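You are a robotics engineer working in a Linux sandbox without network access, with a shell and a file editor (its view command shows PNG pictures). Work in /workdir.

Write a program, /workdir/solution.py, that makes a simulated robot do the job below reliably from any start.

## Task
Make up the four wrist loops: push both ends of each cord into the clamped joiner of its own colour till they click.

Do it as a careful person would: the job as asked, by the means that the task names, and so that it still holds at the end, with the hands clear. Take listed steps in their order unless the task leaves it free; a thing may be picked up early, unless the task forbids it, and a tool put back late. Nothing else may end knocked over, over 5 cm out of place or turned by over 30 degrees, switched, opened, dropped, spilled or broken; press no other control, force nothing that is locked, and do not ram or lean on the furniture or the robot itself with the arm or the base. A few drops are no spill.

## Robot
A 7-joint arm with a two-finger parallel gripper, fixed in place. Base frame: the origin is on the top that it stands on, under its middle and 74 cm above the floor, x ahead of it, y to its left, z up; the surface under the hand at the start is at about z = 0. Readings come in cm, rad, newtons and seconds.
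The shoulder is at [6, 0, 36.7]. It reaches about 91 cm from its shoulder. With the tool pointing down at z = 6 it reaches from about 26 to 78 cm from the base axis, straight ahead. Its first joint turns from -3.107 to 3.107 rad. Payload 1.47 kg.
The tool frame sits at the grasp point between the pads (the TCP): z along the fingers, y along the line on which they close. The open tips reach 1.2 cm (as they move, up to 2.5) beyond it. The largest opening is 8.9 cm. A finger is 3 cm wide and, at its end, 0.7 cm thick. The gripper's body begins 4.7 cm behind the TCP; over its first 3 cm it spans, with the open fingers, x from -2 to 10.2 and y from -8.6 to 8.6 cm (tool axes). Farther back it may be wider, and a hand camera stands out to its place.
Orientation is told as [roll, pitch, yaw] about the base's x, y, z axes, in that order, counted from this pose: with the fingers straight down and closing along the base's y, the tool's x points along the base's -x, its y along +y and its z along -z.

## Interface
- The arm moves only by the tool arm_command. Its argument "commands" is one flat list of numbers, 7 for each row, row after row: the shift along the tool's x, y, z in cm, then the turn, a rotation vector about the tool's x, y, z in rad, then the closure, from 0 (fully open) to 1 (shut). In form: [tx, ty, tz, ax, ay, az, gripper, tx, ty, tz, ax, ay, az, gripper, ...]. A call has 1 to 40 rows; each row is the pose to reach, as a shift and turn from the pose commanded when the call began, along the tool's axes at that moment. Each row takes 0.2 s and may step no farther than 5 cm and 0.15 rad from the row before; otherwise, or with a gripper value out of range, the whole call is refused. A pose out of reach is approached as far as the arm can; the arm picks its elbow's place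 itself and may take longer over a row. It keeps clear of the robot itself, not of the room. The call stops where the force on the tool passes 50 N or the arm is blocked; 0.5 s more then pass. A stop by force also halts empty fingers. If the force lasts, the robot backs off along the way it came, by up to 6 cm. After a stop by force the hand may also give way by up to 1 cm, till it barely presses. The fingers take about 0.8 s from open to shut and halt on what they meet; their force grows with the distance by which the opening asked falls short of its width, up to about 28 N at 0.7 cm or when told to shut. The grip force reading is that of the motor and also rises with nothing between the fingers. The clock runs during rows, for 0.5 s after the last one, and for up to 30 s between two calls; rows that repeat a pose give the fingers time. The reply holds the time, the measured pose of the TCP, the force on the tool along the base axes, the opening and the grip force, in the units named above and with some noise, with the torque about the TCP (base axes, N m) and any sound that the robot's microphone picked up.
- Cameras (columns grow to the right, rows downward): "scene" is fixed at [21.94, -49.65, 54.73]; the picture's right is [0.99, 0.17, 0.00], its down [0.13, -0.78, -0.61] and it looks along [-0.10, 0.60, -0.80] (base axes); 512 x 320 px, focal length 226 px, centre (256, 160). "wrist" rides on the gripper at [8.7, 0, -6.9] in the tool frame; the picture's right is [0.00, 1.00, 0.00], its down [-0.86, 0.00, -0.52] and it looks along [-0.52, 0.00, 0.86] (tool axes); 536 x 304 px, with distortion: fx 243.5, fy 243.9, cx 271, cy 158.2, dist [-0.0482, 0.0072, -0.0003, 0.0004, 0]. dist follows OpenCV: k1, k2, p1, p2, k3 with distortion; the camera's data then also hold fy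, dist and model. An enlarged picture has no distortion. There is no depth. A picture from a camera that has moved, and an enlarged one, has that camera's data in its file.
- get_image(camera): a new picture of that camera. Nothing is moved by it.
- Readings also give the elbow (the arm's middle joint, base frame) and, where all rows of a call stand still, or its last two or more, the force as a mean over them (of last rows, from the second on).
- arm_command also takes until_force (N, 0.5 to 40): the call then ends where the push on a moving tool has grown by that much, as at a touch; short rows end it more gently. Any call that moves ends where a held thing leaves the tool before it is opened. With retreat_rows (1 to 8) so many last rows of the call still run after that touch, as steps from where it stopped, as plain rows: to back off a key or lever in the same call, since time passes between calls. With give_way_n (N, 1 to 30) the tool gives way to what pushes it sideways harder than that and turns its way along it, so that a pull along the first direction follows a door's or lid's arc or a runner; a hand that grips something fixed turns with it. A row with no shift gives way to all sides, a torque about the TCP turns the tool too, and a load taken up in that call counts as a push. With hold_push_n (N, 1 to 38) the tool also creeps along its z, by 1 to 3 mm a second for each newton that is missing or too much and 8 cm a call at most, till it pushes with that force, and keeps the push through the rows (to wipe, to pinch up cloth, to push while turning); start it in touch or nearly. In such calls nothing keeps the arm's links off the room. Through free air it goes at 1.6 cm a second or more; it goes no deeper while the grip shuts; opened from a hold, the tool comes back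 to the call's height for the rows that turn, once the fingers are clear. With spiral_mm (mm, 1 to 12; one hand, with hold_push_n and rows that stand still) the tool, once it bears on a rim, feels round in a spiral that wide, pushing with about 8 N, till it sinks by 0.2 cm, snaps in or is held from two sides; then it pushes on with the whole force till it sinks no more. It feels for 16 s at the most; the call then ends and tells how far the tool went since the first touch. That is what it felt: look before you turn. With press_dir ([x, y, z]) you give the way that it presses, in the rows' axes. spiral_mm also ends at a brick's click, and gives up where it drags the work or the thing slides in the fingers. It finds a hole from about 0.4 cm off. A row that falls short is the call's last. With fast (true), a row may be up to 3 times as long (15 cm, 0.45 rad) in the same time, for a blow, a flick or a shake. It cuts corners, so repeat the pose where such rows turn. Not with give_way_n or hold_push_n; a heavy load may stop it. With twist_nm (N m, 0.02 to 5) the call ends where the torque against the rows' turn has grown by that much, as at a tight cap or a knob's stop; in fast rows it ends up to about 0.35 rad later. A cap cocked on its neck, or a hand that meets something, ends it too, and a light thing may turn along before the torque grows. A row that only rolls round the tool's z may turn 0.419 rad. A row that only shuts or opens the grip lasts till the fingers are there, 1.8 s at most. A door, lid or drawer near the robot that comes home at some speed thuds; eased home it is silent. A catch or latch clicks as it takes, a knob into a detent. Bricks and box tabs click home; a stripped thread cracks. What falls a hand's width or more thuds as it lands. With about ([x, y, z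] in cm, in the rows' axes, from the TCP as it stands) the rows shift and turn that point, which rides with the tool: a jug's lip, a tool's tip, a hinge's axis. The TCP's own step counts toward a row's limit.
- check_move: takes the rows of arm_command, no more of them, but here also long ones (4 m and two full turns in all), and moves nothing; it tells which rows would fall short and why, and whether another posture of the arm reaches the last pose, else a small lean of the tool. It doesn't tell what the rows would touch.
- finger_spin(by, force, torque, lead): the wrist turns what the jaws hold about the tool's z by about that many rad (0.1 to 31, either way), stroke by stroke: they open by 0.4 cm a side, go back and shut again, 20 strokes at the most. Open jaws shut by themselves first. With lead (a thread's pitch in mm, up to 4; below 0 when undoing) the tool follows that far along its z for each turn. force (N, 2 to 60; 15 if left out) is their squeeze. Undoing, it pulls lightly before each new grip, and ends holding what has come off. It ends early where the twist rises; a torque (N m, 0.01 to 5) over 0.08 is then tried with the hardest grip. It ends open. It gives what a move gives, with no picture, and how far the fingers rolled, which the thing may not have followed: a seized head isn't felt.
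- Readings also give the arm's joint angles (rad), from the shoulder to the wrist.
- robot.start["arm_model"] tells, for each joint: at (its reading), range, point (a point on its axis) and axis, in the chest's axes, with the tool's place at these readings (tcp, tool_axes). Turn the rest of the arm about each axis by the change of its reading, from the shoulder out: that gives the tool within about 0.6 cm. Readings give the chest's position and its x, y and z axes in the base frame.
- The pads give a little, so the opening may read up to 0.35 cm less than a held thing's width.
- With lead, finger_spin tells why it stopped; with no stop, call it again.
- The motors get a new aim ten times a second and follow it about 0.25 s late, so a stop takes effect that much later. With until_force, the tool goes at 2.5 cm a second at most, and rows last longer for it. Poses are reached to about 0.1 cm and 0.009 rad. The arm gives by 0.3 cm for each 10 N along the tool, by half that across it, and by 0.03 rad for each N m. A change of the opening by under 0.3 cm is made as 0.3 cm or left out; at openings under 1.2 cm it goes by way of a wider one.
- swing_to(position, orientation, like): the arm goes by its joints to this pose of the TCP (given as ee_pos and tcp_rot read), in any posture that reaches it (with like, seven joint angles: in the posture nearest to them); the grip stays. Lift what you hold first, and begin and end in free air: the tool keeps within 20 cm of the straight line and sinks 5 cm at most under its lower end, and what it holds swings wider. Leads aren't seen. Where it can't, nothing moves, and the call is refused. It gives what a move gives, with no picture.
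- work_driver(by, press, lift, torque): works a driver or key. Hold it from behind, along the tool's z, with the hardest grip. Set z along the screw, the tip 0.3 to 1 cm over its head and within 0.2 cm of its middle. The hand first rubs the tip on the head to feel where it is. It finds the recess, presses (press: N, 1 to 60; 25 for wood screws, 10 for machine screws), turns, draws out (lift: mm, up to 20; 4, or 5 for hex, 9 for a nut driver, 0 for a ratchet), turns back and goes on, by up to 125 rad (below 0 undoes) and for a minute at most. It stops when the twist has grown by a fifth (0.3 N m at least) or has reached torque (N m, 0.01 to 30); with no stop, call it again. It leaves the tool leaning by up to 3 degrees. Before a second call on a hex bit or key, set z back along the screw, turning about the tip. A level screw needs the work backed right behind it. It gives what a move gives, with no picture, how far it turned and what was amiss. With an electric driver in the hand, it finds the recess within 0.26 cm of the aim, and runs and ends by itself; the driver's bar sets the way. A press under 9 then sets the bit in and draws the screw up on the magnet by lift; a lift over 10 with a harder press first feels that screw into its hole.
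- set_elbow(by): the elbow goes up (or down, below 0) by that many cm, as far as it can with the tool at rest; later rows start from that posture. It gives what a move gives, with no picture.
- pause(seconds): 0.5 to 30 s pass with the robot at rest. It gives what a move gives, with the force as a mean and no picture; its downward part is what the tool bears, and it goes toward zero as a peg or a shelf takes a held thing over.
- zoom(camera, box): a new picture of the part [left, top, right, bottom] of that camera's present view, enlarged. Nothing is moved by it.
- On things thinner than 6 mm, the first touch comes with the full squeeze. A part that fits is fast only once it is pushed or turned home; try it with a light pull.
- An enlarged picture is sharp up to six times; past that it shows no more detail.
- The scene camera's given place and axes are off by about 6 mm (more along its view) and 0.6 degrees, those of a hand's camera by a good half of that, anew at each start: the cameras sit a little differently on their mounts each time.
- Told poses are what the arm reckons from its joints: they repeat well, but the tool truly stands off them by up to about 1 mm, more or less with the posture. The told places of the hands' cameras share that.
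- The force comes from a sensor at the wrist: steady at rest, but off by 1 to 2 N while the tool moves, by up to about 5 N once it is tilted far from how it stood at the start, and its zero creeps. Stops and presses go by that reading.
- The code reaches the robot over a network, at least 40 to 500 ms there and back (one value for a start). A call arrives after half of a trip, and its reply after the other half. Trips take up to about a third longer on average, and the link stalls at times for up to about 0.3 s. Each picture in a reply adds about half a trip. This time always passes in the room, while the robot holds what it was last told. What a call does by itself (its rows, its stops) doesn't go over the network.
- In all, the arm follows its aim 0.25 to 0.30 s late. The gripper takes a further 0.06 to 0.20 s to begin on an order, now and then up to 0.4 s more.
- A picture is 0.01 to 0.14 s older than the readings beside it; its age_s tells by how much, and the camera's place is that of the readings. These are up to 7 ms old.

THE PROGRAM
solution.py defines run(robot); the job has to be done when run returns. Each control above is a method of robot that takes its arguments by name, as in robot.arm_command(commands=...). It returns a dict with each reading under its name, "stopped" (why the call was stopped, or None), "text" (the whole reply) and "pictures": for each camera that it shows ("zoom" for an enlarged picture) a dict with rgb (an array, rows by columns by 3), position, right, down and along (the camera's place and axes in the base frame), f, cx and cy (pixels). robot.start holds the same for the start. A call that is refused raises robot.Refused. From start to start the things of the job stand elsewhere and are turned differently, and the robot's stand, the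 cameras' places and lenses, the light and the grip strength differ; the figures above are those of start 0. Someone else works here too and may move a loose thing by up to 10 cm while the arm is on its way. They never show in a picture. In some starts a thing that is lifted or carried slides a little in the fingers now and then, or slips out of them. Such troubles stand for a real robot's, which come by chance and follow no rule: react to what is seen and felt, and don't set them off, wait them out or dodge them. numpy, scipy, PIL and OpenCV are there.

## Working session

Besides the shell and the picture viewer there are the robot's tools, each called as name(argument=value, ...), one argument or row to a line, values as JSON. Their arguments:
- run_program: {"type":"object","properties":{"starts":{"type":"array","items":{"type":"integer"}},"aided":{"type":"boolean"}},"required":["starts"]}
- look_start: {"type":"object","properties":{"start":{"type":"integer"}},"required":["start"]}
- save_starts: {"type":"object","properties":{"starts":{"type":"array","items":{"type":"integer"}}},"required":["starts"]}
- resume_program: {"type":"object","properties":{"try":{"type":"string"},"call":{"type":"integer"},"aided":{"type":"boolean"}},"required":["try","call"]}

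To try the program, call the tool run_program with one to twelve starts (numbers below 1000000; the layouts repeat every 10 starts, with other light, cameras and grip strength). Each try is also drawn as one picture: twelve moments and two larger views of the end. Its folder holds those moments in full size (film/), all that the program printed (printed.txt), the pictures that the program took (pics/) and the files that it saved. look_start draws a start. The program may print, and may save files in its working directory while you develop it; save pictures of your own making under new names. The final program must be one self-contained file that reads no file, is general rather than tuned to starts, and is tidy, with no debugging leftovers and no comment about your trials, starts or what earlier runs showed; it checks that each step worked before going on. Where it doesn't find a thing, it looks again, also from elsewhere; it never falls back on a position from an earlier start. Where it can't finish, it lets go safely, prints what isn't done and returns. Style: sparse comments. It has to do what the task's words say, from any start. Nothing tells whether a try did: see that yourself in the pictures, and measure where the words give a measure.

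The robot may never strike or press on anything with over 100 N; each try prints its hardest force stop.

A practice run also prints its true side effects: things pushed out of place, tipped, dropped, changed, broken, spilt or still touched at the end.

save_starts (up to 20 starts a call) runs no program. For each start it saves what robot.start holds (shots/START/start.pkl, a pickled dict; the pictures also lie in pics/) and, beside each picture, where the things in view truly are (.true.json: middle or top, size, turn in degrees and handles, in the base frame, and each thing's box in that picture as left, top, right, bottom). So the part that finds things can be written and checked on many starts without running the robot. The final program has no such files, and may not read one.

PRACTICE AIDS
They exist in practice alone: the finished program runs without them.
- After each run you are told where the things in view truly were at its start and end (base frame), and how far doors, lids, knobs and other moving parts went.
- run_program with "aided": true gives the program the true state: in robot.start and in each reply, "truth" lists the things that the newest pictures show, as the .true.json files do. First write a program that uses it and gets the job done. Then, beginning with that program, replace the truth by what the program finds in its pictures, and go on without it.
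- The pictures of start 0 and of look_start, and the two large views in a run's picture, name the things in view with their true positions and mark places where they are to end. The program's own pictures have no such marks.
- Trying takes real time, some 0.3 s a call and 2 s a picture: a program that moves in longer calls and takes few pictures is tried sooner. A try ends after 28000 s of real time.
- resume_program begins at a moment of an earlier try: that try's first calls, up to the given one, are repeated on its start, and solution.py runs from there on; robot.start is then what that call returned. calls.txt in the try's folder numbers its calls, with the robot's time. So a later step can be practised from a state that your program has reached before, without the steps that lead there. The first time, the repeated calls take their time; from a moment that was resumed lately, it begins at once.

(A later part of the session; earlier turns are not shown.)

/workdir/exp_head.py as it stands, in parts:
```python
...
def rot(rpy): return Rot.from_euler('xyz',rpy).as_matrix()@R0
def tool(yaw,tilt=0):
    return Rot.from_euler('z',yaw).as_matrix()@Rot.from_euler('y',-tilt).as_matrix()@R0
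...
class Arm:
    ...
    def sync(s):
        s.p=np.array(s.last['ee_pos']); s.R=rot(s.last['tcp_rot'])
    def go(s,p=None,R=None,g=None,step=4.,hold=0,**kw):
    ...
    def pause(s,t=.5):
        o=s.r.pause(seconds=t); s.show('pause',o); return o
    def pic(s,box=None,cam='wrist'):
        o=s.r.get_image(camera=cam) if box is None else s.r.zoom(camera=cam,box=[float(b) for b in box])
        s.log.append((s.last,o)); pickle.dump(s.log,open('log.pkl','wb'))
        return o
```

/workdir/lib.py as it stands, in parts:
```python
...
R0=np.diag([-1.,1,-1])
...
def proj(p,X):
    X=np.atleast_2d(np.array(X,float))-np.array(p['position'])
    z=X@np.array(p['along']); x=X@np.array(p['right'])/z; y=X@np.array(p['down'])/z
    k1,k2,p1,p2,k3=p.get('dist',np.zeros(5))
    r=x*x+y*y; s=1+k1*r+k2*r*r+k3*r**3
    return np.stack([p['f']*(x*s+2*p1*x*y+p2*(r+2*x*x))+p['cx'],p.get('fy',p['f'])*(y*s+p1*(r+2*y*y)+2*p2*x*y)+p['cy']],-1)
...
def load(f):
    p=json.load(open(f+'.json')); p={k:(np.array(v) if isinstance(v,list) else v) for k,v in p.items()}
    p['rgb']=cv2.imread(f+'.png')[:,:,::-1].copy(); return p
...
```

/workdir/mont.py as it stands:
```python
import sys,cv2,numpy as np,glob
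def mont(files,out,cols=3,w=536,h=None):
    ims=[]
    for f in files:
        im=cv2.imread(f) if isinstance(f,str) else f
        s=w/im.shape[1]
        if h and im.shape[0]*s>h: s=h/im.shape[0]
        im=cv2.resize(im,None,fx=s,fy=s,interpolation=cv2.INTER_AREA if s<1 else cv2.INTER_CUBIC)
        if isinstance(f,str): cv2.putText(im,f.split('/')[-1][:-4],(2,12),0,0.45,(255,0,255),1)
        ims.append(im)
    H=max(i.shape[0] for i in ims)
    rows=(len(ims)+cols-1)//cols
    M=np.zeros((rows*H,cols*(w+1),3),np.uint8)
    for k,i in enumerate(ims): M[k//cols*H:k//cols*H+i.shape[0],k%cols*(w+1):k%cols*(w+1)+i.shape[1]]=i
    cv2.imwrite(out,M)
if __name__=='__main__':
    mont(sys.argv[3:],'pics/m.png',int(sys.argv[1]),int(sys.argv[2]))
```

View /workdir/pics/m.png

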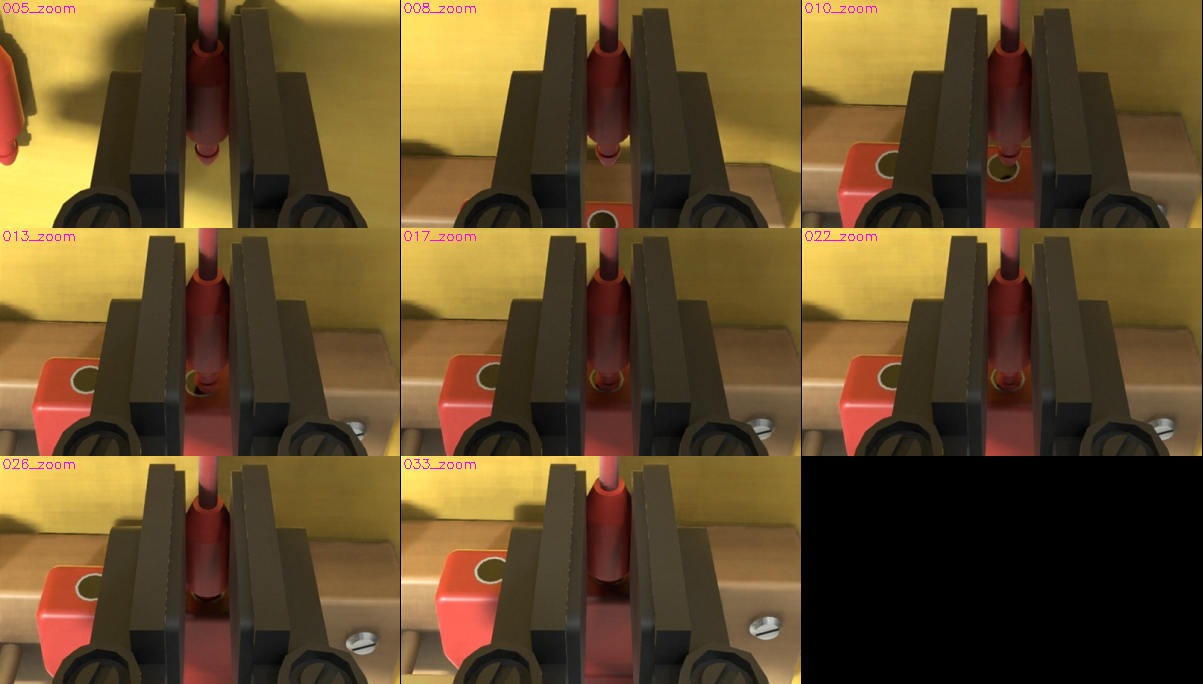

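```bash
cd /workdir; cp exp_head.py solution.py; cat >> solution.py <<'EOF'
def run(robot):
    a=Arm(robot); a.g=1
    Y=np.radians(92.6); n=np.array([np.cos(Y),np.sin(Y),0])
    H=np.array([30.0,-2.7,5.05])
    a.go(H-n*3.6,tool(Y)); a.pic([235,220,305,270])
    a.go(H-n*3.2); a.pic([235,220,305,270])
    for k in range(18):
        o=a.go(a.p+n*.12,hold=2)
        print('   ',o['moment'],[k for k in o if k not in robot.start])
        if k in(2,5,8,13,17): a.pic([235,220,305,270])
        if np.linalg.norm(o['contact_force'])>40: break
EOF
```

```text
(no output)
```

resume_program(
  try="005_start0",
  call=6,
)

```text
start 0: the program ran to its end; ended at 38 s after 27 calls; force stops 0; side effects: red loop cord left is still touched; picture: runs/006_start0/film.png
truly, at the start (base frame, cm): red loop cord middle [54.7, -23.6, 0.3]; red cord end middle [49.7, -15.0, 0.5], turned 17.0 degrees; red cord end middle [54.0, -13.7, 0.5], turned 17.0 degrees; black loop cord middle [9.7, -29.6, 0.2]; black cord end middle [9.4, -19.7, 0.5], turned -11.0 degrees; black cord end middle [13.7, -20.5, 0.5], turned -11.0 degrees; green loop cord middle [78.5, -14.5, 0.3]; green cord end middle [76.2, -4.9, 0.5], turned 1.0 degrees; green cord end middle [80.6, -4.8, 0.5], turned 1.0 degrees; blue loop cord middle [19.1, -14.6, 0.3]
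truly, at the end (base frame, cm): red loop cord middle [33.1, -14.9, 0.9]; red cord end middle [29.9, -3.6, 3.0], turned 2.0 degrees; red cord end middle [43.4, -9.7, 0.5], turned -45.0 degrees; black loop cord middle [9.7, -29.6, 0.2]; black cord end middle [9.4, -19.7, 0.5], turned -11.0 degrees; black cord end middle [13.7, -20.5, 0.5], turned -11.0 degrees; green loop cord middle [78.5, -14.5, 0.3]; green cord end middle [76.2, -4.9, 0.5], turned 1.0 degrees; green cord end middle [80.6, -4.8, 0.5], turned 1.0 degrees; blue loop cord middle [19.1, -14.6, 0.3]; blue cord end middle [16.9, -5.0, 0.5], turned 0.0 degrees; blue cord end middle [21.3, -4.9, 0.5], turned 0.0 degrees; wrist loop card middle [34.2, 16.2, 9.0], turned 3.0 degrees
ean force: [-0.58, -5.35, -0.02]']
    [-0.18, -0.02, 0.01] ['mean force']
go [30.11 -5.18  5.05] [30.11, -5.55, 5.1] [0.0, 0.004, 1.613] F [-1.1, -7.4, 2.1] w 0.99 28.0 None 20.0 ['mean force: [-1.19, -7.3, 2.01]']
    [-0.17, 0.01, 0.02] ['mean force']
go [30.11 -5.06  5.05] [30.1, -5.39, 5.09] [0.0, 0.004, 1.613] F [-1.4, -8.3, 2.2] w 0.99 27.3 None 21.7 ['mean force: [-1.25, -7.58, 2.31]']
    [-0.11, 0.01, 0.04] ['mean force']
go [30.1  -4.94  5.05] [30.1, -5.34, 5.09] [0.0, 0.006, 1.611] F [-1.3, -10.2, 1.6] w 0.99 27.6 None 23.0 ['mean force: [-1.34, -10.15, 1.64]']
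    [-0.14, 0.01, 0.04] ['mean force']
go [30.1  -4.82  5.05] [30.08, -5.28, 5.1] [0.002, 0.006, 1.611] F [-2.9, -11.4, 1.9] w 0.99 27.8 None 24.3 ['mean force: [-2.77, -11.5, 2.0]']
    [-0.19, 0.04, 0.09] ['mean force']
go [30.09 -4.7   5.05] [30.1, -5.23, 5.1] [0.002, 0.009, 1.609] F [-3.1, -14.1, 1.2] w 0.99 27.7 None 26.0 ['mean force: [-3.08, -14.01, 1.41]']
    [-0.28, 0.04, 0.09] ['mean force']
go [30.09 -4.58  5.05] [30.09, -5.19, 5.1] [0.002, 0.009, 1.608] F [-3.1, -15.5, 0.7] w 0.99 27.7 None 27.4 ['mean force: [-3.06, -15.54, 0.74]']
    [-0.33, 0.04, 0.09] ['mean force']
go [30.08 -4.46  5.05] [30.07, -5.16, 5.11] [0.002, 0.012, 1.606] F [-3.2, -18.4, -0.1] w 0.99 27.3 None 28.7 ['mean force: [-3.21, -18.4, -0.04]']
    [-0.39, 0.04, 0.09] ['mean force']
go [30.07 -4.34  5.05] [30.08, -4.92, 5.11] [0.002, 0.009, 1.607] F [-2.3, -13.8, 0.1] w 0.99 28.0 None 30.1 ['mean force: [-2.5, -15.22, -0.03]']
    [-0.31, 0.03, 0.07] ['mean force']
go [30.07 -4.22  5.05] [30.07, -4.82, 5.09] [0.002, 0.009, 1.607] F [-2.8, -15.0, 0.8] w 0.99 28.1 None 31.4 ['mean force: [-2.78, -15.02, 0.71]', 'heard: snap']
    [-0.32, 0.04, 0.08] ['mean force', 'heard']
go [30.06 -4.1   5.05] [30.04, -4.73, 5.11] [0.002, 0.009, 1.607] F [-2.8, -16.9, 0.6] w 0.99 28.0 None 33.1 ['mean force: [-2.72, -16.78, 0.42]']
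    [-0.29, 0.06, 0.09] ['mean force']
go [30.06 -3.98  5.05] [30.04, -4.72, 5.11] [0.002, 0.011, 1.607] F [-3.0, -19.5, 0.0] w 0.99 27.6 None 34.4 ['mean force: [-3.04, -19.61, -0.09]']
    [-0.39, 0.06, 0.13] ['mean force']
go [30.05 -3.86  5.05] [30.04, -4.7, 5.11] [0.002, 0.014, 1.606] F [-3.2, -22.1, -0.9] w 0.99 27.8 None 35.8 ['mean force: [-3.07, -22.06, -1.02]']
    [-0.44, 0.05, 0.14] ['mean force']
go [30.05 -3.74  5.05] [30.07, -4.65, 5.09] [0.002, 0.016, 1.606] F [-2.7, -22.8, -1.9] w 0.99 28.1 None 37.1 ['mean force: [-2.73, -22.81, -1.9]']
    [-0.5, 0.05, 0.15] ['mean force']
```

```bash
cd /workdir; head -16 runs/006_start0/printed.txt | cut -c1-170; python3 mont.py 4 400 $(ls runs/006_start0/pics/*zoom.png)
```

```text
go [30.16 -6.3   5.05] [30.14, -6.3, 5.0] [0.0, -0.002, 1.616] F [0.2, 0.5, 0.1] w 0.99 28.0 None 10.0 []
go [30.15 -5.9   5.05] [30.09, -5.94, 5.01] [0.0, 0.0, 1.616] F [-0.2, 0.5, 0.0] w 0.99 28.0 None 11.3 []
go [30.14 -5.78  5.05] [30.16, -5.83, 5.01] [0.0, -0.002, 1.616] F [-0.1, 0.3, 0.1] w 0.99 27.7 None 12.9 ['mean force: [-0.05, 0.25, 0.01]']
    [-0.04, -0.02, -0.02] ['mean force']
go [30.13 -5.66  5.05] [30.15, -5.76, 5.01] [0.0, 0.0, 1.616] F [0.3, -0.7, -0.1] w 0.99 28.0 None 14.3 ['mean force: [0.28, -0.43, -0.15]']
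    [-0.03, -0.02, -0.01] ['mean force']
go [30.13 -5.54  5.05] [30.16, -5.68, 5.02] [0.0, 0.002, 1.614] F [0.1, -2.5, -0.5] w 0.99 27.9 None 15.6 ['mean force: [0.03, -2.3, -0.43]']
    [-0.1, -0.02, -0.01] ['mean force']
go [30.12 -5.42  5.05] [30.15, -5.64, 5.05] [0.0, 0.002, 1.614] F [-0.4, -4.3, -0.4] w 0.99 28.0 None 17.3 ['mean force: [-0.41, -4.26, -0.25]']
    [-0.14, -0.03, 0.01] ['mean force']
go [30.12 -5.3   5.05] [30.11, -5.56, 5.1] [0.0, 0.004, 1.613] F [-0.6, -5.4, 0.1] w 0.99 27.8 None 18.6 ['mean force: [-0.58, -5.35, -0.02]']
    [-0.18, -0.02, 0.01] ['mean force']
go [30.11 -5.18  5.05] [30.11, -5.55, 5.1] [0.0, 0.004, 1.613] F [-1.1, -7.4, 2.1] w 0.99 28.0 None 20.0 ['mean force: [-1.19, -7.3, 2.01]']
    [-0.17, 0.01, 0.02] ['mean force']
go [30.11 -5.06  5.05] [30.1, -5.39, 5.09] [0.0, 0.004, 1.613] F [-1.4, -8.3, 2.2] w 0.99 27.3 None 21.7 ['mean force: [-1.25, -7.58, 2.31]']
    [-0.11, 0.01, 0.04] ['mean force']
```

View /workdir/pics/m.png

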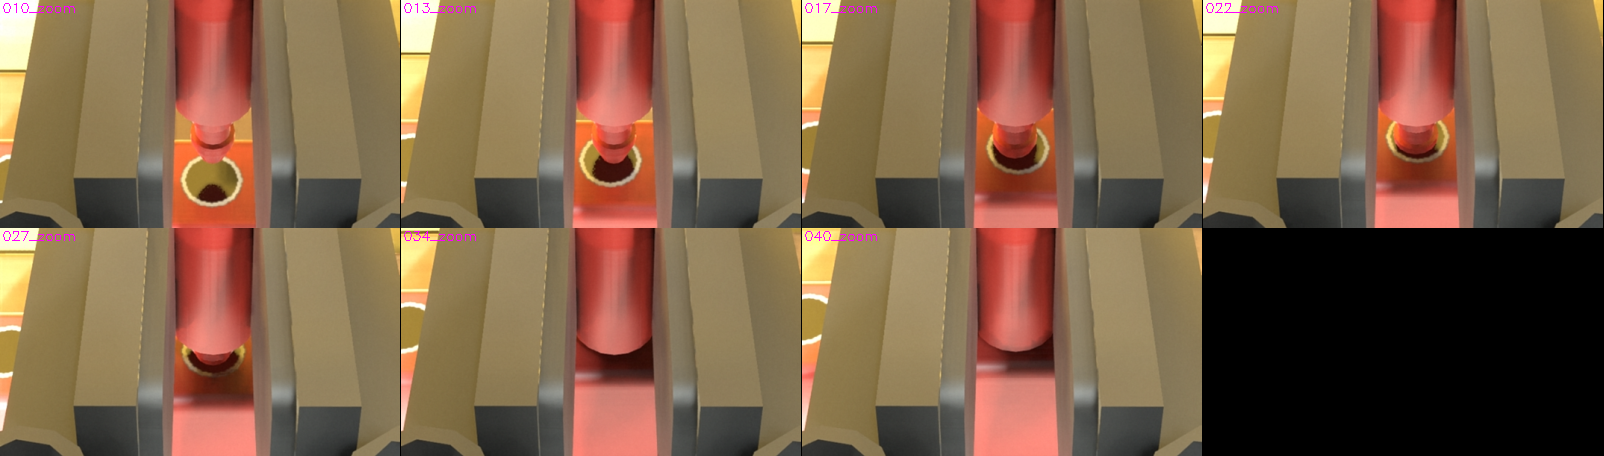

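```bash
cd /workdir; cat runs/006_start0/calls.txt | sed -n 5,24p | tr '\n' ';'; cp exp_head.py solution.py; cat >> solution.py <<'EOF'
def run(robot):
    a=Arm(robot); a.g=1
    Y=np.radians(92.6); n=np.array([np.cos(Y),np.sin(Y),0])
    print(robot.start['ee_pos'])
    p0=a.p.copy()
    a.go(a.p-n*0.3); a.sync()
    a.go(g=0.82); a.pic([225,180,315,280])
    a.go(p0-n*2.5); a.pic([225,180,315,280])
    a.go(g=0.95); a.pic([225,180,315,280])
    for k in range(22):
        o=a.go(a.p+n*.15,hold=2)
        if k in(2,5,8,13,17): a.pic([225,180,315,280])
        if np.linalg.norm(o['contact_force'])>38: break
    a.pic([225,180,315,280])
    a.go(a.p-n*2,g=0.8)
    a.go(a.p+[0,0,4]);a.pic([200,160,340,280]); a.pic(cam='scene')
EOF
```

```text
5 7.0 s arm_command;6 8.9 s arm_command;7 10.0 s arm_command;8 10.2 s zoom;9 11.3 s arm_command;10 11.5 s zoom;11 12.9 s arm_command;12 14.3 s arm_command;13 15.6 s arm_command;14 15.8 s zoom;15 17.3 s arm_command;16 18.6 s arm_command;17 20.0 s arm_command;18 20.2 s zoom;19 21.7 s arm_command;20 23.0 s arm_command;21 24.3 s arm_command;22 24.6 s zoom;23 26.0 s arm_command;24 27.4 s arm_command;
```

resume_program(
  try="006_start0",
  call=20,
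)

```text
start 0: the program ran to its end; ended at 59 s after 33 calls; force stops 0; side effects: none; picture: runs/007_start0/film.png
truly, at the start (base frame, cm): red loop cord middle [54.7, -23.6, 0.3]; red cord end middle [49.7, -15.0, 0.5], turned 17.0 degrees; red cord end middle [54.0, -13.7, 0.5], turned 17.0 degrees; black loop cord middle [9.7, -29.6, 0.2]; black cord end middle [9.4, -19.7, 0.5], turned -11.0 degrees; black cord end middle [13.7, -20.5, 0.5], turned -11.0 degrees; green loop cord middle [78.5, -14.5, 0.3]; green cord end middle [76.2, -4.9, 0.5], turned 1.0 degrees; green cord end middle [80.6, -4.8, 0.5], turned 1.0 degrees; blue loop cord middle [19.1, -14.6, 0.3]
truly, at the end (base frame, cm): red loop cord middle [33.2, -15.2, 1.1]; red cord end middle [29.9, -4.1, 3.0], turned 1.0 degrees; red cord end middle [43.4, -9.7, 0.5], turned -44.0 degrees; black loop cord middle [9.7, -29.6, 0.2]; black cord end middle [9.4, -19.7, 0.5], turned -11.0 degrees; black cord end middle [13.7, -20.5, 0.5], turned -11.0 degrees; green loop cord middle [78.5, -14.5, 0.3]; green cord end middle [76.2, -4.9, 0.5], turned 1.0 degrees; green cord end middle [80.6, -4.8, 0.5], turned 1.0 degrees; blue loop cord middle [19.1, -14.6, 0.3]; blue cord end middle [16.9, -5.0, 0.5], turned 0.0 degrees; blue cord end middle [21.3, -4.9, 0.5], turned 0.0 degrees; wrist loop card middle [34.2, 16.2, 9.0], turned 3.0 degrees
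 w 0.32 25.9 None 33.3 ['mean force: [-0.34, -4.37, 0.02]']
go [30.19 -7.22  5.11] [30.23, -7.5, 5.05] [-0.002, 0.007, 1.611] F [-0.2, -6.3, 0.1] w 0.32 25.3 None 35.0 ['mean force: [-0.17, -6.26, 0.07]']
go [30.18 -7.07  5.11] [30.19, -7.4, 5.08] [0.005, 0.01, 1.612] F [-0.6, -0.7, 0.1] w 0.51 0.8 stopped in row 3: the held thing left the tool; the commanded pose is now the measured one 37.4 ['mean force: [-0.28, -9.83, 0.06]', 'stopped in row 3: the held thing left the tool; the commanded pose is now the measured one']
go [30.18 -7.25  5.08] [30.2, -7.38, 5.09] [0.003, 0.012, 1.611] F [-0.7, -4.2, -0.6] w 0.51 0.3 None 38.7 ['mean force: [-0.69, -4.27, -0.55]']
go [30.18 -7.1   5.08] [30.25, -7.4, 5.16] [0.003, 0.014, 1.609] F [-0.7, -6.6, -0.6] w 0.51 0.9 None 40.4 ['mean force: [-0.66, -6.65, -0.68]']
go [30.17 -6.95  5.08] [30.32, -7.35, 5.13] [0.002, 0.015, 1.609] F [-0.8, -9.4, -0.3] w 0.56 0.9 None 41.8 ['mean force: [-0.94, -9.46, -0.13]']
go [30.16 -6.8   5.08] [30.42, -7.35, 5.14] [0.002, 0.019, 1.606] F [-0.6, -13.3, -1.3] w 0.56 0.2 None 43.1 ['mean force: [-0.96, -13.55, -0.66]']
go [30.16 -6.65  5.08] [30.45, -7.33, 5.18] [0.0, 0.021, 1.604] F [-0.4, -15.3, -1.1] w 0.56 0.5 None 44.8 ['mean force: [-0.53, -15.32, -1.19]']
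go [30.15 -6.5   5.08] [30.5, -7.27, 5.3] [0.0, 0.024, 1.603] F [-0.8, -19.6, -1.5] w 0.56 0.6 None 46.1 ['mean force: [-0.83, -19.44, -1.47]']
go [30.14 -6.35  5.08] [30.51, -7.25, 5.32] [-0.002, 0.026, 1.6] F [-0.4, -21.8, -0.7] w 0.51 0.2 None 47.5 ['mean force: [-0.43, -21.86, -0.74]']
go [30.14 -6.2   5.08] [30.45, -7.24, 5.33] [0.002, 0.033, 1.597] F [-2.1, -25.3, 0.0] w 0.32 15.0 None 49.3 ['mean force: [-1.7, -25.28, -0.17]']
go [30.13 -6.05  5.08] [30.45, -7.24, 5.33] [0.002, 0.032, 1.595] F [-2.3, -30.6, 0.0] w 0.32 14.1 None 50.7 ['mean force: [-2.13, -30.23, 0.04]']
go [30.12 -5.9   5.08] [30.45, -7.23, 5.33] [0.002, 0.033, 1.593] F [-2.3, -32.4, -0.1] w 0.32 14.3 None 52.4 ['mean force: [-2.25, -32.48, 0.04]']
go [30.12 -5.75  5.08] [30.45, -7.22, 5.34] [0.004, 0.035, 1.592] F [-3.7, -36.1, 0.0] w 0.32 15.1 None 53.7 ['mean force: [-3.73, -36.29, 0.06]']
go [30.11 -5.6   5.08] [30.45, -7.22, 5.34] [0.003, 0.037, 1.588] F [-5.0, -41.7, 0.1] w 0.32 15.2 None 55.0 ['mean force: [-4.99, -41.61, 0.06]']
go [30.2  -7.6   5.08] [30.23, -7.61, 5.04] [0.007, 0.012, 1.614] F [0.2, 0.1, 0.1] w 1.79 0.0 None 56.9 []
go [30.2  -7.6   9.08] [30.2, -7.55, 9.08] [0.007, 0.01, 1.614] F [-0.1, 0.1, -0.3] w 1.79 0.1 None 58.0 []
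```

```bash
cd /workdir; head -14 runs/007_start0/printed.txt | cut -c1-170; python3 mont.py 4 400 $(ls runs/007_start0/pics/*zoom.png)
```

```text
[30.1, -5.32, 5.11]
go [30.11 -5.62  5.11] [30.11, -5.33, 5.1] [0.0, 0.0, 1.616] F [-0.9, -3.8, 2.8] w 0.99 28.0 None 23.9 []
go [30.11 -5.33  5.1 ] [30.11, -5.33, 5.09] [0.0, 0.0, 1.616] F [-0.2, 0.1, 0.1] w 1.6 0.2 None 25.5 ['mean force: [-0.16, -0.13, 0.17]']
go [30.21 -7.82  5.11] [30.19, -7.78, 4.97] [0.0, -0.001, 1.618] F [-0.3, 0.2, -0.2] w 1.6 0.1 None 26.8 []
go [30.21 -7.82  5.11] [30.2, -7.78, 5.0] [0.0, 0.0, 1.616] F [-0.3, 0.1, -0.2] w 0.4 0.1 None 28.3 ['mean force: [-0.2, 0.15, -0.13]']
go [30.21 -7.67  5.11] [30.18, -7.62, 4.98] [0.0, 0.0, 1.616] F [-0.2, 0.2, 0.0] w 0.4 0.1 None 29.9 ['mean force: [-0.15, 0.16, 0.09]']
go [30.2  -7.52  5.11] [30.2, -7.52, 4.98] [0.0, 0.002, 1.616] F [0.1, -0.1, 0.2] w 0.35 0.4 None 31.9 ['mean force: [-0.02, -0.46, 0.04]']
go [30.19 -7.37  5.11] [30.2, -7.51, 5.0] [0.0, 0.005, 1.613] F [-0.3, -4.2, 0.1] w 0.32 25.9 None 33.3 ['mean force: [-0.34, -4.37, 0.02]']
go [30.19 -7.22  5.11] [30.23, -7.5, 5.05] [-0.002, 0.007, 1.611] F [-0.2, -6.3, 0.1] w 0.32 25.3 None 35.0 ['mean force: [-0.17, -6.26, 0.07]']
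go [30.18 -7.07  5.11] [30.19, -7.4, 5.08] [0.005, 0.01, 1.612] F [-0.6, -0.7, 0.1] w 0.51 0.8 stopped in row 3: the held thing left the tool; the commanded pose is now t
go [30.18 -7.25  5.08] [30.2, -7.38, 5.09] [0.003, 0.012, 1.611] F [-0.7, -4.2, -0.6] w 0.51 0.3 None 38.7 ['mean force: [-0.69, -4.27, -0.55]']
go [30.18 -7.1   5.08] [30.25, -7.4, 5.16] [0.003, 0.014, 1.609] F [-0.7, -6.6, -0.6] w 0.51 0.9 None 40.4 ['mean force: [-0.66, -6.65, -0.68]']
go [30.17 -6.95  5.08] [30.32, -7.35, 5.13] [0.002, 0.015, 1.609] F [-0.8, -9.4, -0.3] w 0.56 0.9 None 41.8 ['mean force: [-0.94, -9.46, -0.13]']
go [30.16 -6.8   5.08] [30.42, -7.35, 5.14] [0.002, 0.019, 1.606] F [-0.6, -13.3, -1.3] w 0.56 0.2 None 43.1 ['mean force: [-0.96, -13.55, -0.66]']
```

View /workdir/pics/m.png

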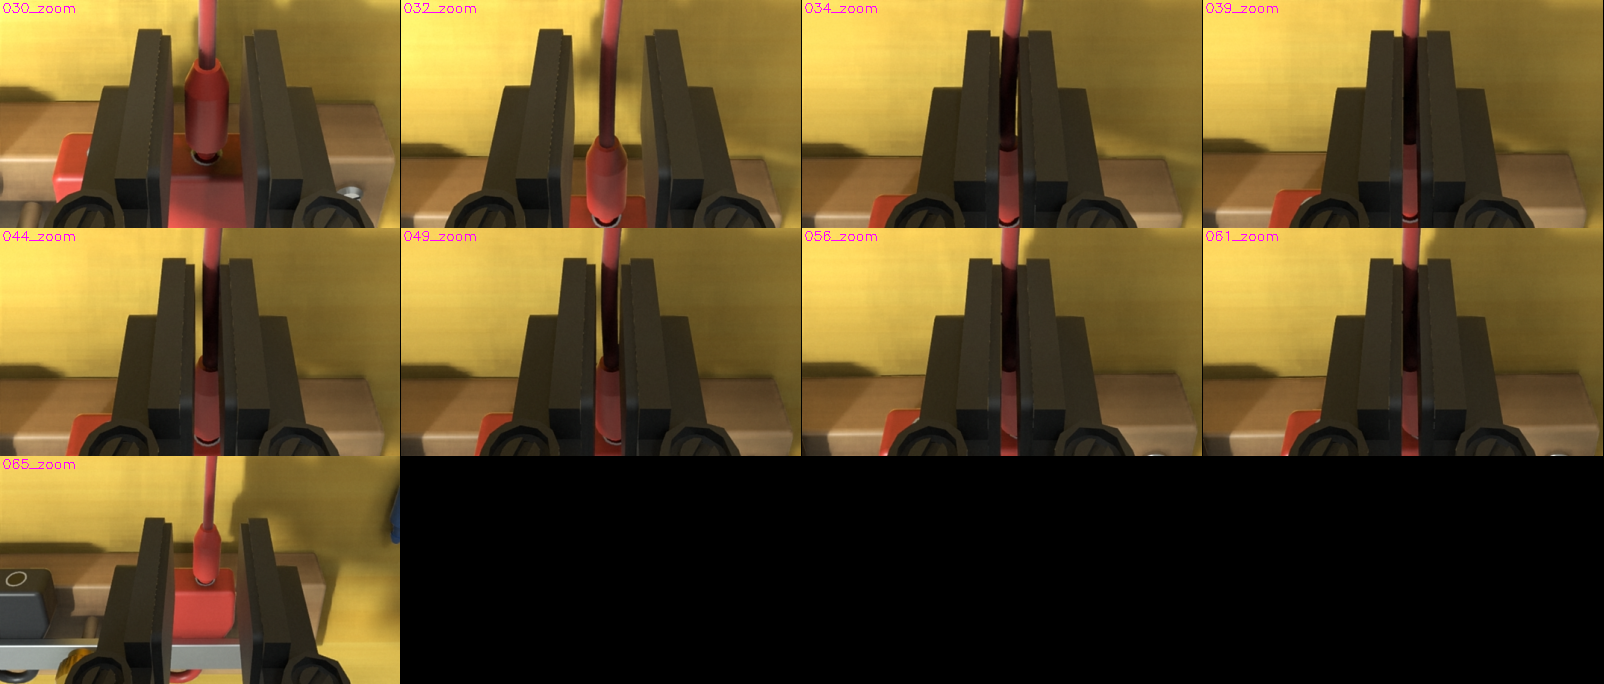

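```bash
cd /workdir; cp exp_head.py solution.py; cat >> solution.py <<'EOF'
def run(robot):
    a=Arm(robot); a.g=1
    Y=np.radians(92.5); n=np.array([np.cos(Y),np.sin(Y),0]); R=tool(Y)
    H=np.array([29.98,-2.7,5.1])
    a.go(H-n*3.6,R)
    o=a.go(H-n*3.0,hold=2)
    for k in range(16):
        F=np.array(o['mean force']); lat=F-n*(F@n)
        e=Rot.from_matrix(R@rot(o['tcp_rot']).T).as_rotvec()
        o=a.go(a.p+n*.13+lat*0.03,Rot.from_rotvec(e*.7).as_matrix()@a.R,hold=2)
        if 'heard' in o or np.linalg.norm(o['contact_force'])>40: print(o['heard']);break
    a.pic([235,220,305,270])
    for k in range(3): a.go(a.p-n*.35,hold=2)
EOF
```

```text
(no output)
```

resume_program(
  try="005_start0",
  call=6,
)

```text
start 0: the program ran to its end; ended at 30 s after 17 calls; force stops 0; side effects: red loop cord left is still touched; picture: runs/008_start0/film.png
truly, at the start (base frame, cm): red loop cord middle [54.7, -23.6, 0.3]; red cord end middle [49.7, -15.0, 0.5], turned 17.0 degrees; red cord end middle [54.0, -13.7, 0.5], turned 17.0 degrees; black loop cord middle [9.7, -29.6, 0.2]; black cord end middle [9.4, -19.7, 0.5], turned -11.0 degrees; black cord end middle [13.7, -20.5, 0.5], turned -11.0 degrees; green loop cord middle [78.5, -14.5, 0.3]; green cord end middle [76.2, -4.9, 0.5], turned 1.0 degrees; green cord end middle [80.6, -4.8, 0.5], turned 1.0 degrees; blue loop cord middle [19.1, -14.6, 0.3]
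truly, at the end (base frame, cm): red loop cord middle [33.2, -15.0, 0.9]; red cord end middle [30.0, -3.7, 2.9], turned 3.0 degrees; red cord end middle [43.4, -9.7, 0.5], turned -45.0 degrees; black loop cord middle [9.7, -29.6, 0.2]; black cord end middle [9.4, -19.7, 0.5], turned -11.0 degrees; black cord end middle [13.7, -20.5, 0.5], turned -11.0 degrees; green loop cord middle [78.5, -14.5, 0.3]; green cord end middle [76.2, -4.9, 0.5], turned 1.0 degrees; green cord end middle [80.6, -4.8, 0.5], turned 1.0 degrees; blue loop cord middle [19.1, -14.6, 0.3]; blue cord end middle [16.9, -5.0, 0.5], turned 0.0 degrees; blue cord end middle [21.3, -4.9, 0.5], turned 0.0 degrees; wrist loop card middle [34.2, 16.2, 9.0], turned 3.0 degrees
go [30.14 -6.3   5.1 ] [30.11, -6.33, 5.05] [-0.002, -0.002, 1.613] F [0.0, 0.1, -0.1] w 0.99 28.0 None 9.9 []
go [30.11 -5.7   5.1 ] [30.12, -5.77, 5.06] [-0.002, -0.002, 1.614] F [0.4, -0.4, -0.2] w 0.99 28.1 None 11.2 ['mean force: [0.25, -0.25, -0.33]']
go [30.11 -5.57  5.09] [30.12, -5.7, 5.08] [0.007, 0.002, 1.614] F [-0.5, -2.3, -0.3] w 0.99 28.1 None 12.6 ['mean force: [-0.38, -2.18, -0.3]']
go [30.09 -5.44  5.08] [30.11, -5.62, 5.08] [-0.002, 0.004, 1.613] F [-0.1, -3.5, -0.2] w 0.99 27.5 None 13.9 ['mean force: [-0.02, -3.45, -0.13]']
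go [30.08 -5.31  5.08] [30.11, -5.57, 5.06] [-0.002, 0.004, 1.613] F [-1.1, -7.3, 1.7] w 0.99 28.3 None 15.2 ['mean force: [-1.14, -7.3, 1.76]']
go [30.03 -5.18  5.13] [30.09, -5.42, 5.1] [0.0, 0.002, 1.611] F [-0.3, -5.0, -2.4] w 0.99 28.2 None 16.6 ['mean force: [-0.49, -5.63, -1.7]']
go [30.   -5.05  5.08] [30.11, -5.39, 5.08] [0.002, -0.002, 1.616] F [-1.0, -7.1, 1.0] w 0.99 27.8 None 17.9 ['mean force: [-0.95, -7.1, 0.96]']
go [29.96 -4.92  5.11] [30.12, -5.33, 5.11] [0.0, 0.002, 1.614] F [0.8, -8.0, -3.7] w 0.99 27.2 None 19.3 ['mean force: [0.78, -8.06, -3.82]']
go [29.97 -4.79  4.99] [30.12, -5.29, 5.1] [0.0, 0.002, 1.613] F [0.3, -11.0, -1.3] w 0.99 27.6 None 20.6 ['mean force: [0.18, -11.07, -1.25]']
go [29.95 -4.66  4.96] [30.09, -5.24, 5.06] [0.002, 0.002, 1.613] F [-2.2, -14.2, 3.2] w 0.99 27.9 None 21.9 ['mean force: [-2.14, -14.28, 3.28]']
go [29.87 -4.54  5.05] [30.08, -5.2, 5.09] [0.0, 0.007, 1.609] F [-0.3, -16.5, -1.5] w 0.99 27.6 None 23.3 ['mean force: [-0.45, -16.52, -1.51]']
go [29.82 -4.41  5.01] [30.11, -5.14, 5.1] [0.0, 0.005, 1.616] F [0.2, -18.3, -4.7] w 0.99 28.1 None 24.6 ['mean force: [0.22, -18.37, -4.64]']
go [29.8  -4.28  4.87] [30.05, -4.84, 5.06] [-0.007, -0.011, 1.618] F [-0.4, -13.7, 5.2] w 0.99 27.7 None 26.0 ['mean force: [-0.23, -13.92, 5.0]', 'heard: snap']
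snap
go [29.82 -4.63  4.87] [30.07, -4.85, 5.04] [-0.007, -0.018, 1.623] F [1.0, -3.9, 5.3] w 0.99 28.0 None 27.7 ['mean force: [1.03, -4.52, 5.0]']
go [29.83 -4.98  4.87] [30.07, -4.87, 5.02] [-0.011, -0.023, 1.628] F [3.0, 4.1, 7.3] w 0.99 27.9 None 29.0 ['mean force: [3.02, 4.14, 7.29]']
go [29.85 -5.33  4.87] [30.07, -4.88, 5.01] [-0.01, -0.028, 1.632] F [3.4, 11.3, 10.1] w 0.99 28.1 None 30.3 ['mean force: [3.53, 11.31, 10.14]']
```

```bash
cd /workdir; cp exp_head.py solution.py; cat >> solution.py <<'EOF'
def run(robot):
    a=Arm(robot); a.g=1
    Y=np.radians(92.5); n=np.array([np.cos(Y),np.sin(Y),0]); R=tool(Y)
    H=np.array([30.2,-2.7,5.3])
    a.go(H-n*3.6,R)
    o=a.go(H-n*3.2,hold=2)
    o=a.go(hold=3,hold_push_n=24,spiral_mm=4,press_dir=[-1,0,0]); print(o['text'])
    a.pic([235,220,305,270]); a.pause()
EOF
```

```text
(no output)
```

resume_program(
  try="005_start0",
  call=6,
)

```text
start 0: the program ran to its end; ended at 18 s after 5 calls; force stops 0; side effects: red loop cord left is still touched; picture: runs/009_start0/film.png
truly, at the start (base frame, cm): red loop cord middle [54.7, -23.6, 0.3]; red cord end middle [49.7, -15.0, 0.5], turned 17.0 degrees; red cord end middle [54.0, -13.7, 0.5], turned 17.0 degrees; black loop cord middle [9.7, -29.6, 0.2]; black cord end middle [9.4, -19.7, 0.5], turned -11.0 degrees; black cord end middle [13.7, -20.5, 0.5], turned -11.0 degrees; green loop cord middle [78.5, -14.5, 0.3]; green cord end middle [76.2, -4.9, 0.5], turned 1.0 degrees; green cord end middle [80.6, -4.8, 0.5], turned 1.0 degrees; blue loop cord middle [19.1, -14.6, 0.3]
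truly, at the end (base frame, cm): red loop cord middle [33.1, -14.9, 1.0]; red cord end middle [29.9, -3.7, 3.0], turned 3.0 degrees; red cord end middle [43.4, -9.7, 0.5], turned -45.0 degrees; black loop cord middle [9.7, -29.6, 0.2]; black cord end middle [9.4, -19.7, 0.5], turned -11.0 degrees; black cord end middle [13.7, -20.5, 0.5], turned -11.0 degrees; green loop cord middle [78.5, -14.5, 0.3]; green cord end middle [76.2, -4.9, 0.5], turned 1.0 degrees; green cord end middle [80.6, -4.8, 0.5], turned 1.0 degrees; blue loop cord middle [19.1, -14.6, 0.3]; blue cord end middle [16.9, -5.0, 0.5], turned 0.0 degrees; blue cord end middle [21.3, -4.9, 0.5], turned 0.0 degrees; wrist loop card middle [34.2, 16.2, 9.0], turned 3.0 degrees
go [30.36 -6.3   5.3 ] [30.34, -6.31, 5.21] [0.0, -0.002, 1.614] F [0.0, 0.6, -0.4] w 0.99 28.0 None 9.9 []
go [30.34 -5.9   5.3 ] [30.3, -5.92, 5.23] [-0.002, -0.002, 1.614] F [0.0, 0.1, -0.3] w 0.99 28.1 None 11.2 ['mean force: [0.01, 0.09, -0.32]']
go [30.34 -5.9   5.3 ] [30.11, -4.37, 5.16] [0.021, 0.128, 1.616] F [0.1, -0.4, -0.8] w 0.99 28.1 stopped in row 4: it sank and bears again, or is held from two sides; the commanded pose is now the measured one 16.6 ['mean force: [-0.89, -11.69, 0.06]', 'the tool went since the first touch: [-0.19, 1.41, -0.08]', 'heard: snap', 'stopped in row 4: it sank and bears again, or is held from two sides; the commanded pose is now the measured one']
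t: 16.6
ee_pos: [30.11, -4.37, 5.16]
tcp_rot: [0.021, 0.128, 1.616]
contact_force: [0.1, -0.4, -0.8]
mean force: [-0.89, -11.69, 0.06]
moment: [-0.04, 0.0, 0.0]
gripper_width: 0.99
grasp_force: 28.1
joint angles: [0.513, 0.243, -0.62, 2.988, -0.271, -0.042, 1.703]
elbow: [17.19, 2.81, 64.1]
joints allow a turn about the tool's z of: [2.443, -5.585]
the tool went since the first touch: [-0.19, 1.41, -0.08]
chest position: [0.0, -0.01, 36.69]
chest axes: [[1.0, 0.0001, 0.0], [-0.0001, 1.0, 0.0], [0.0, 0.0, 1.0]]
heard: snap
stopped in row 4: it sank and bears again, or is held from two sides; the commanded pose is now the measured one
pause [30.11, -4.37, 5.16] [0.021, 0.128, 1.616] F [0.0, -0.4, -0.1] w 0.99 27.5 None 18.1 ['mean force: [-0.09, -0.36, 0.09]']
```

```bash
cd /workdir; cat > ortho_dev.py <<'EOF'
from lib import *
def ortho(p,z,x0,x1,y0,y1,res):
    xs=np.arange(x0,x1,res); ys=np.arange(y1,y0,-res)
    X,Y=np.meshgrid(xs,ys); P=np.stack([X,Y,np.full_like(X,z)],-1).reshape(-1,3)
    uv=proj(p,P).astype(np.float32); 
    d=(P-p['position'])@p['along']; uv[d<1]=-1
    uv=uv.reshape(*X.shape,2)
    return cv2.remap(p['rgb'],uv[...,0],uv[...,1],cv2.INTER_LINEAR)
EOF
python3 -c "
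from ortho_dev import *
from mont import mont
ims=[]
for i in [0,2,3,4,5,7,8,9]:
    p=load(f'shots/{i}/pics/000_scene')
    im=ortho(p,10,-20,30,-25,25,.125)[:,:,::-1].copy()
    im=np.clip(im*1.0,0,255); im=(255*(im/255)**.6).astype(np.uint8)
    for k in range(0,400,40):
        cv2.line(im,(k,0),(k,400),(0,255,0) if k==160 else (90,90,0),1); cv2.line(im,(0,k),(400,k),(0,255,0) if k==200 else (90,90,0),1)
    ims.append(im)
mont(ims,'pics/m.png',4,400)
"
cp exp_head.py solution.py; cat >> solution.py <<'EOF'
def run(robot):
    a=Arm(robot)
    a.go([40,-15,20],tool(np.pi/2))
    def chk(p,R):
        d=a.R.T@(np.array(p)-a.p); w=Rot.from_matrix(a.R.T@R).as_rotvec()
        up=a.R.T@(np.array([p[0],p[1],12])-a.p)
        o=robot.check_move(commands=[*map(float,up),*map(float,w),0.7,*map(float,d),*map(float,w),0.7])
        print(p,np.round(Rot.from_matrix(R@R0).as_euler('xyz'),2),{k:v for k,v in o.items() if k not in('pictures','text')} if p[0]==30 else '',o['text'])
    for p in [(30,-5,2.7),(27,-5,2.7),(25,-5,2.7),(23,-5,2.7),(21,-5,2.7),(17,-5,2.7),(22,-12,2.7),(20,-15,2.7),(14,-17,2.7),(9,-20,2.7),(6,-22,2.7),(76,-5,2.7),(78,-5,2.7),(80,-5,2.7),(82,-5,2.7)]:
        chk(p,tool(np.pi/2))
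    for y in (0,.5,2.5,3.1,-1.5):
        chk((26,-12,2.7),tool(y)); chk((40,-12,2.7),tool(y))
EOF
```

```text
(no output)
```

View /workdir/pics/m.png

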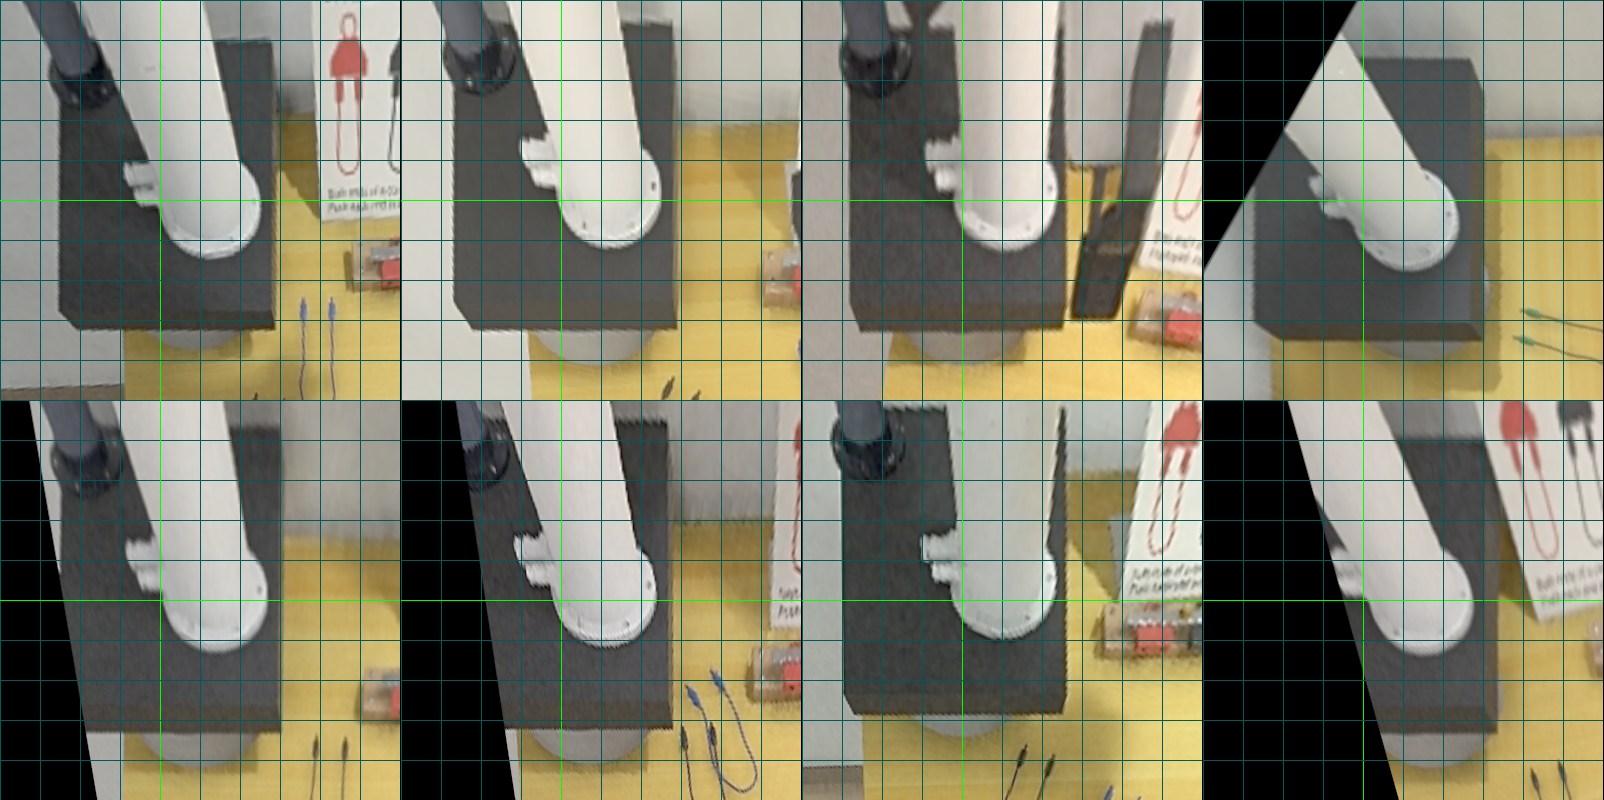

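run_program(
  starts=[0],
)

```text
start 0: the program ran to its end; ended at 9 s after 26 calls; force stops 0; side effects: none; picture: runs/010_start0/film.png
truly, at the start (base frame, cm): red loop cord middle [54.7, -23.6, 0.3]; red cord end middle [49.7, -15.0, 0.5], turned 17.0 degrees; red cord end middle [54.0, -13.7, 0.5], turned 17.0 degrees; black loop cord middle [9.7, -29.6, 0.2]; black cord end middle [9.4, -19.7, 0.5], turned -11.0 degrees; black cord end middle [13.7, -20.5, 0.5], turned -11.0 degrees; green loop cord middle [78.5, -14.5, 0.3]; green cord end middle [76.2, -4.9, 0.5], turned 1.0 degrees; green cord end middle [80.6, -4.8, 0.5], turned 1.0 degrees; blue loop cord middle [19.1, -14.6, 0.3]
truly, at the end (base frame, cm): red loop cord middle [54.7, -23.6, 0.3]; red cord end middle [49.7, -15.0, 0.5], turned 17.0 degrees; red cord end middle [54.0, -13.7, 0.5], turned 17.0 degrees; black loop cord middle [9.7, -29.6, 0.2]; black cord end middle [9.4, -19.7, 0.5], turned -11.0 degrees; black cord end middle [13.7, -20.5, 0.5], turned -11.0 degrees; green loop cord middle [78.5, -14.5, 0.3]; green cord end middle [76.2, -4.9, 0.5], turned 1.0 degrees; green cord end middle [80.6, -4.8, 0.5], turned 1.0 degrees; blue loop cord middle [19.1, -14.6, 0.3]; blue cord end middle [16.9, -5.0, 0.5], turned 0.0 degrees; blue cord end middle [21.3, -4.9, 0.5], turned 0.0 degrees; wrist loop card middle [34.2, 16.2, 9.0], turned 3.0 degrees
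ow is in reach
(23, -5, 2.7) [0.   0.   1.57]  would fall short: row 1, 2 (row 1: the arm would meet the robot's body; short by 3.2 cm and 0.0 rad; another posture of the arm reaches the last pose)
(21, -5, 2.7) [0.   0.   1.57]  would fall short: row 1, 2 (row 1: the arm would meet the robot's body; short by 3.3 cm and 0.0 rad; no clear posture reaches the last pose from here; it does with the tool turned by [0.0, 0.262, 0.0] rad about the base axes)
(17, -5, 2.7) [0.   0.   1.57]  would fall short: row 1, 2 (row 1: the arm would meet the robot's body; short by 8.8 cm and 0.0 rad; no clear posture reaches the last pose from here)
(22, -12, 2.7) [0.   0.   1.57]  would fall short: row 2 (row 2: the arm would meet the robot's body; short by 1.9 cm and 0.0 rad; no clear posture reaches the last pose from here; it does with the tool turned by [-0.192, 0.192, 0.0] rad about the base axes)
(20, -15, 2.7) [0.   0.   1.57]  every row is in reach
(14, -17, 2.7) [0.   0.   1.57]  every row is in reach
(9, -20, 2.7) [0.   0.   1.57]  every row is in reach
(6, -22, 2.7) [0.   0.   1.57]  every row is in reach
(76, -5, 2.7) [0.   0.   1.57]  every row is in reach
(78, -5, 2.7) [0.   0.   1.57]  every row is in reach
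(80, -5, 2.7) [0.   0.   1.57]  would fall short: row 1, 2 (row 1: the arm is stretched; short by 1.8 cm and 0.0 rad; no clear posture reaches the last pose from here; it does with the tool turned by [0.0, -0.524, 0.0] rad about the base axes)
(82, -5, 2.7) [0.   0.   1.57]  would fall short: row 1, 2 (row 1: the arm is stretched; short by 3.9 cm and 0.0 rad; no clear posture reaches the last pose from here; it does with the tool turned by [0.0, -0.524, 0.0] rad about the base axes)
(26, -12, 2.7) [0. 0. 0.]  every row is in reach
(40, -12, 2.7) [0. 0. 0.]  every row is in reach
(26, -12, 2.7) [0.  0.  0.5]  every row is in reach
(40, -12, 2.7) [0.  0.  0.5]  every row is in reach
(26, -12, 2.7) [0.  0.  2.5]  every row is in reach
(40, -12, 2.7) [0.  0.  2.5]  every row is in reach
(26, -12, 2.7) [0.  0.  3.1]  every row is in reach
(40, -12, 2.7) [0.  0.  3.1]  every row is in reach
(26, -12, 2.7) [ 0.   0.  -1.5]  would fall short: row 1, 2 (row 1: the arm would meet the robot's body; short by 3.1 cm and 0.576 rad; another posture of the arm reaches the last pose)
(40, -12, 2.7) [ 0.   0.  -1.5]  would fall short: row 1, 2 (row 1: joint 7 at its end (1 is at the shoulder); short by 0.8 cm and 0.297 rad; another posture of the arm reaches the last pose)
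```

save_starts(
  starts=[10,11,12,13,14,15,16,17,18,19,20,21,22,23,24,25,26,27,28,29],
)

```text
shots/10: start.pkl, pics/000_scene.true.json, pics/000_wrist.true.json
shots/11: start.pkl, pics/000_scene.true.json, pics/000_wrist.true.json
shots/12: start.pkl, pics/000_scene.true.json, pics/000_wrist.true.json
shots/13: start.pkl, pics/000_scene.true.json, pics/000_wrist.true.json
shots/14: start.pkl, pics/000_scene.true.json, pics/000_wrist.true.json
shots/15: start.pkl, pics/000_scene.true.json, pics/000_wrist.true.json
shots/16: start.pkl, pics/000_scene.true.json, pics/000_wrist.true.json
shots/17: start.pkl, pics/000_scene.true.json, pics/000_wrist.true.json
shots/18: start.pkl, pics/000_scene.true.json, pics/000_wrist.true.json
shots/19: start.pkl, pics/000_scene.true.json, pics/000_wrist.true.json
shots/20: start.pkl, pics/000_scene.true.json, pics/000_wrist.true.json
shots/21: start.pkl, pics/000_scene.true.json, pics/000_wrist.true.json
shots/22: start.pkl, pics/000_scene.true.json, pics/000_wrist.true.json
shots/23: start.pkl, pics/000_scene.true.json, pics/000_wrist.true.json
shots/24: start.pkl, pics/000_scene.true.json, pics/000_wrist.true.json
shots/25: start.pkl, pics/000_scene.true.json, pics/000_wrist.true.json
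shots/26: start.pkl, pics/000_scene.true.json, pics/000_wrist.true.json
shots/27: start.pkl, pics/000_scene.true.json, pics/000_wrist.true.json
shots/28: start.pkl, pics/000_scene.true.json, pics/000_wrist.true.json
shots/29: start.pkl, pics/000_scene.true.json, pics/000_wrist.true.json
```

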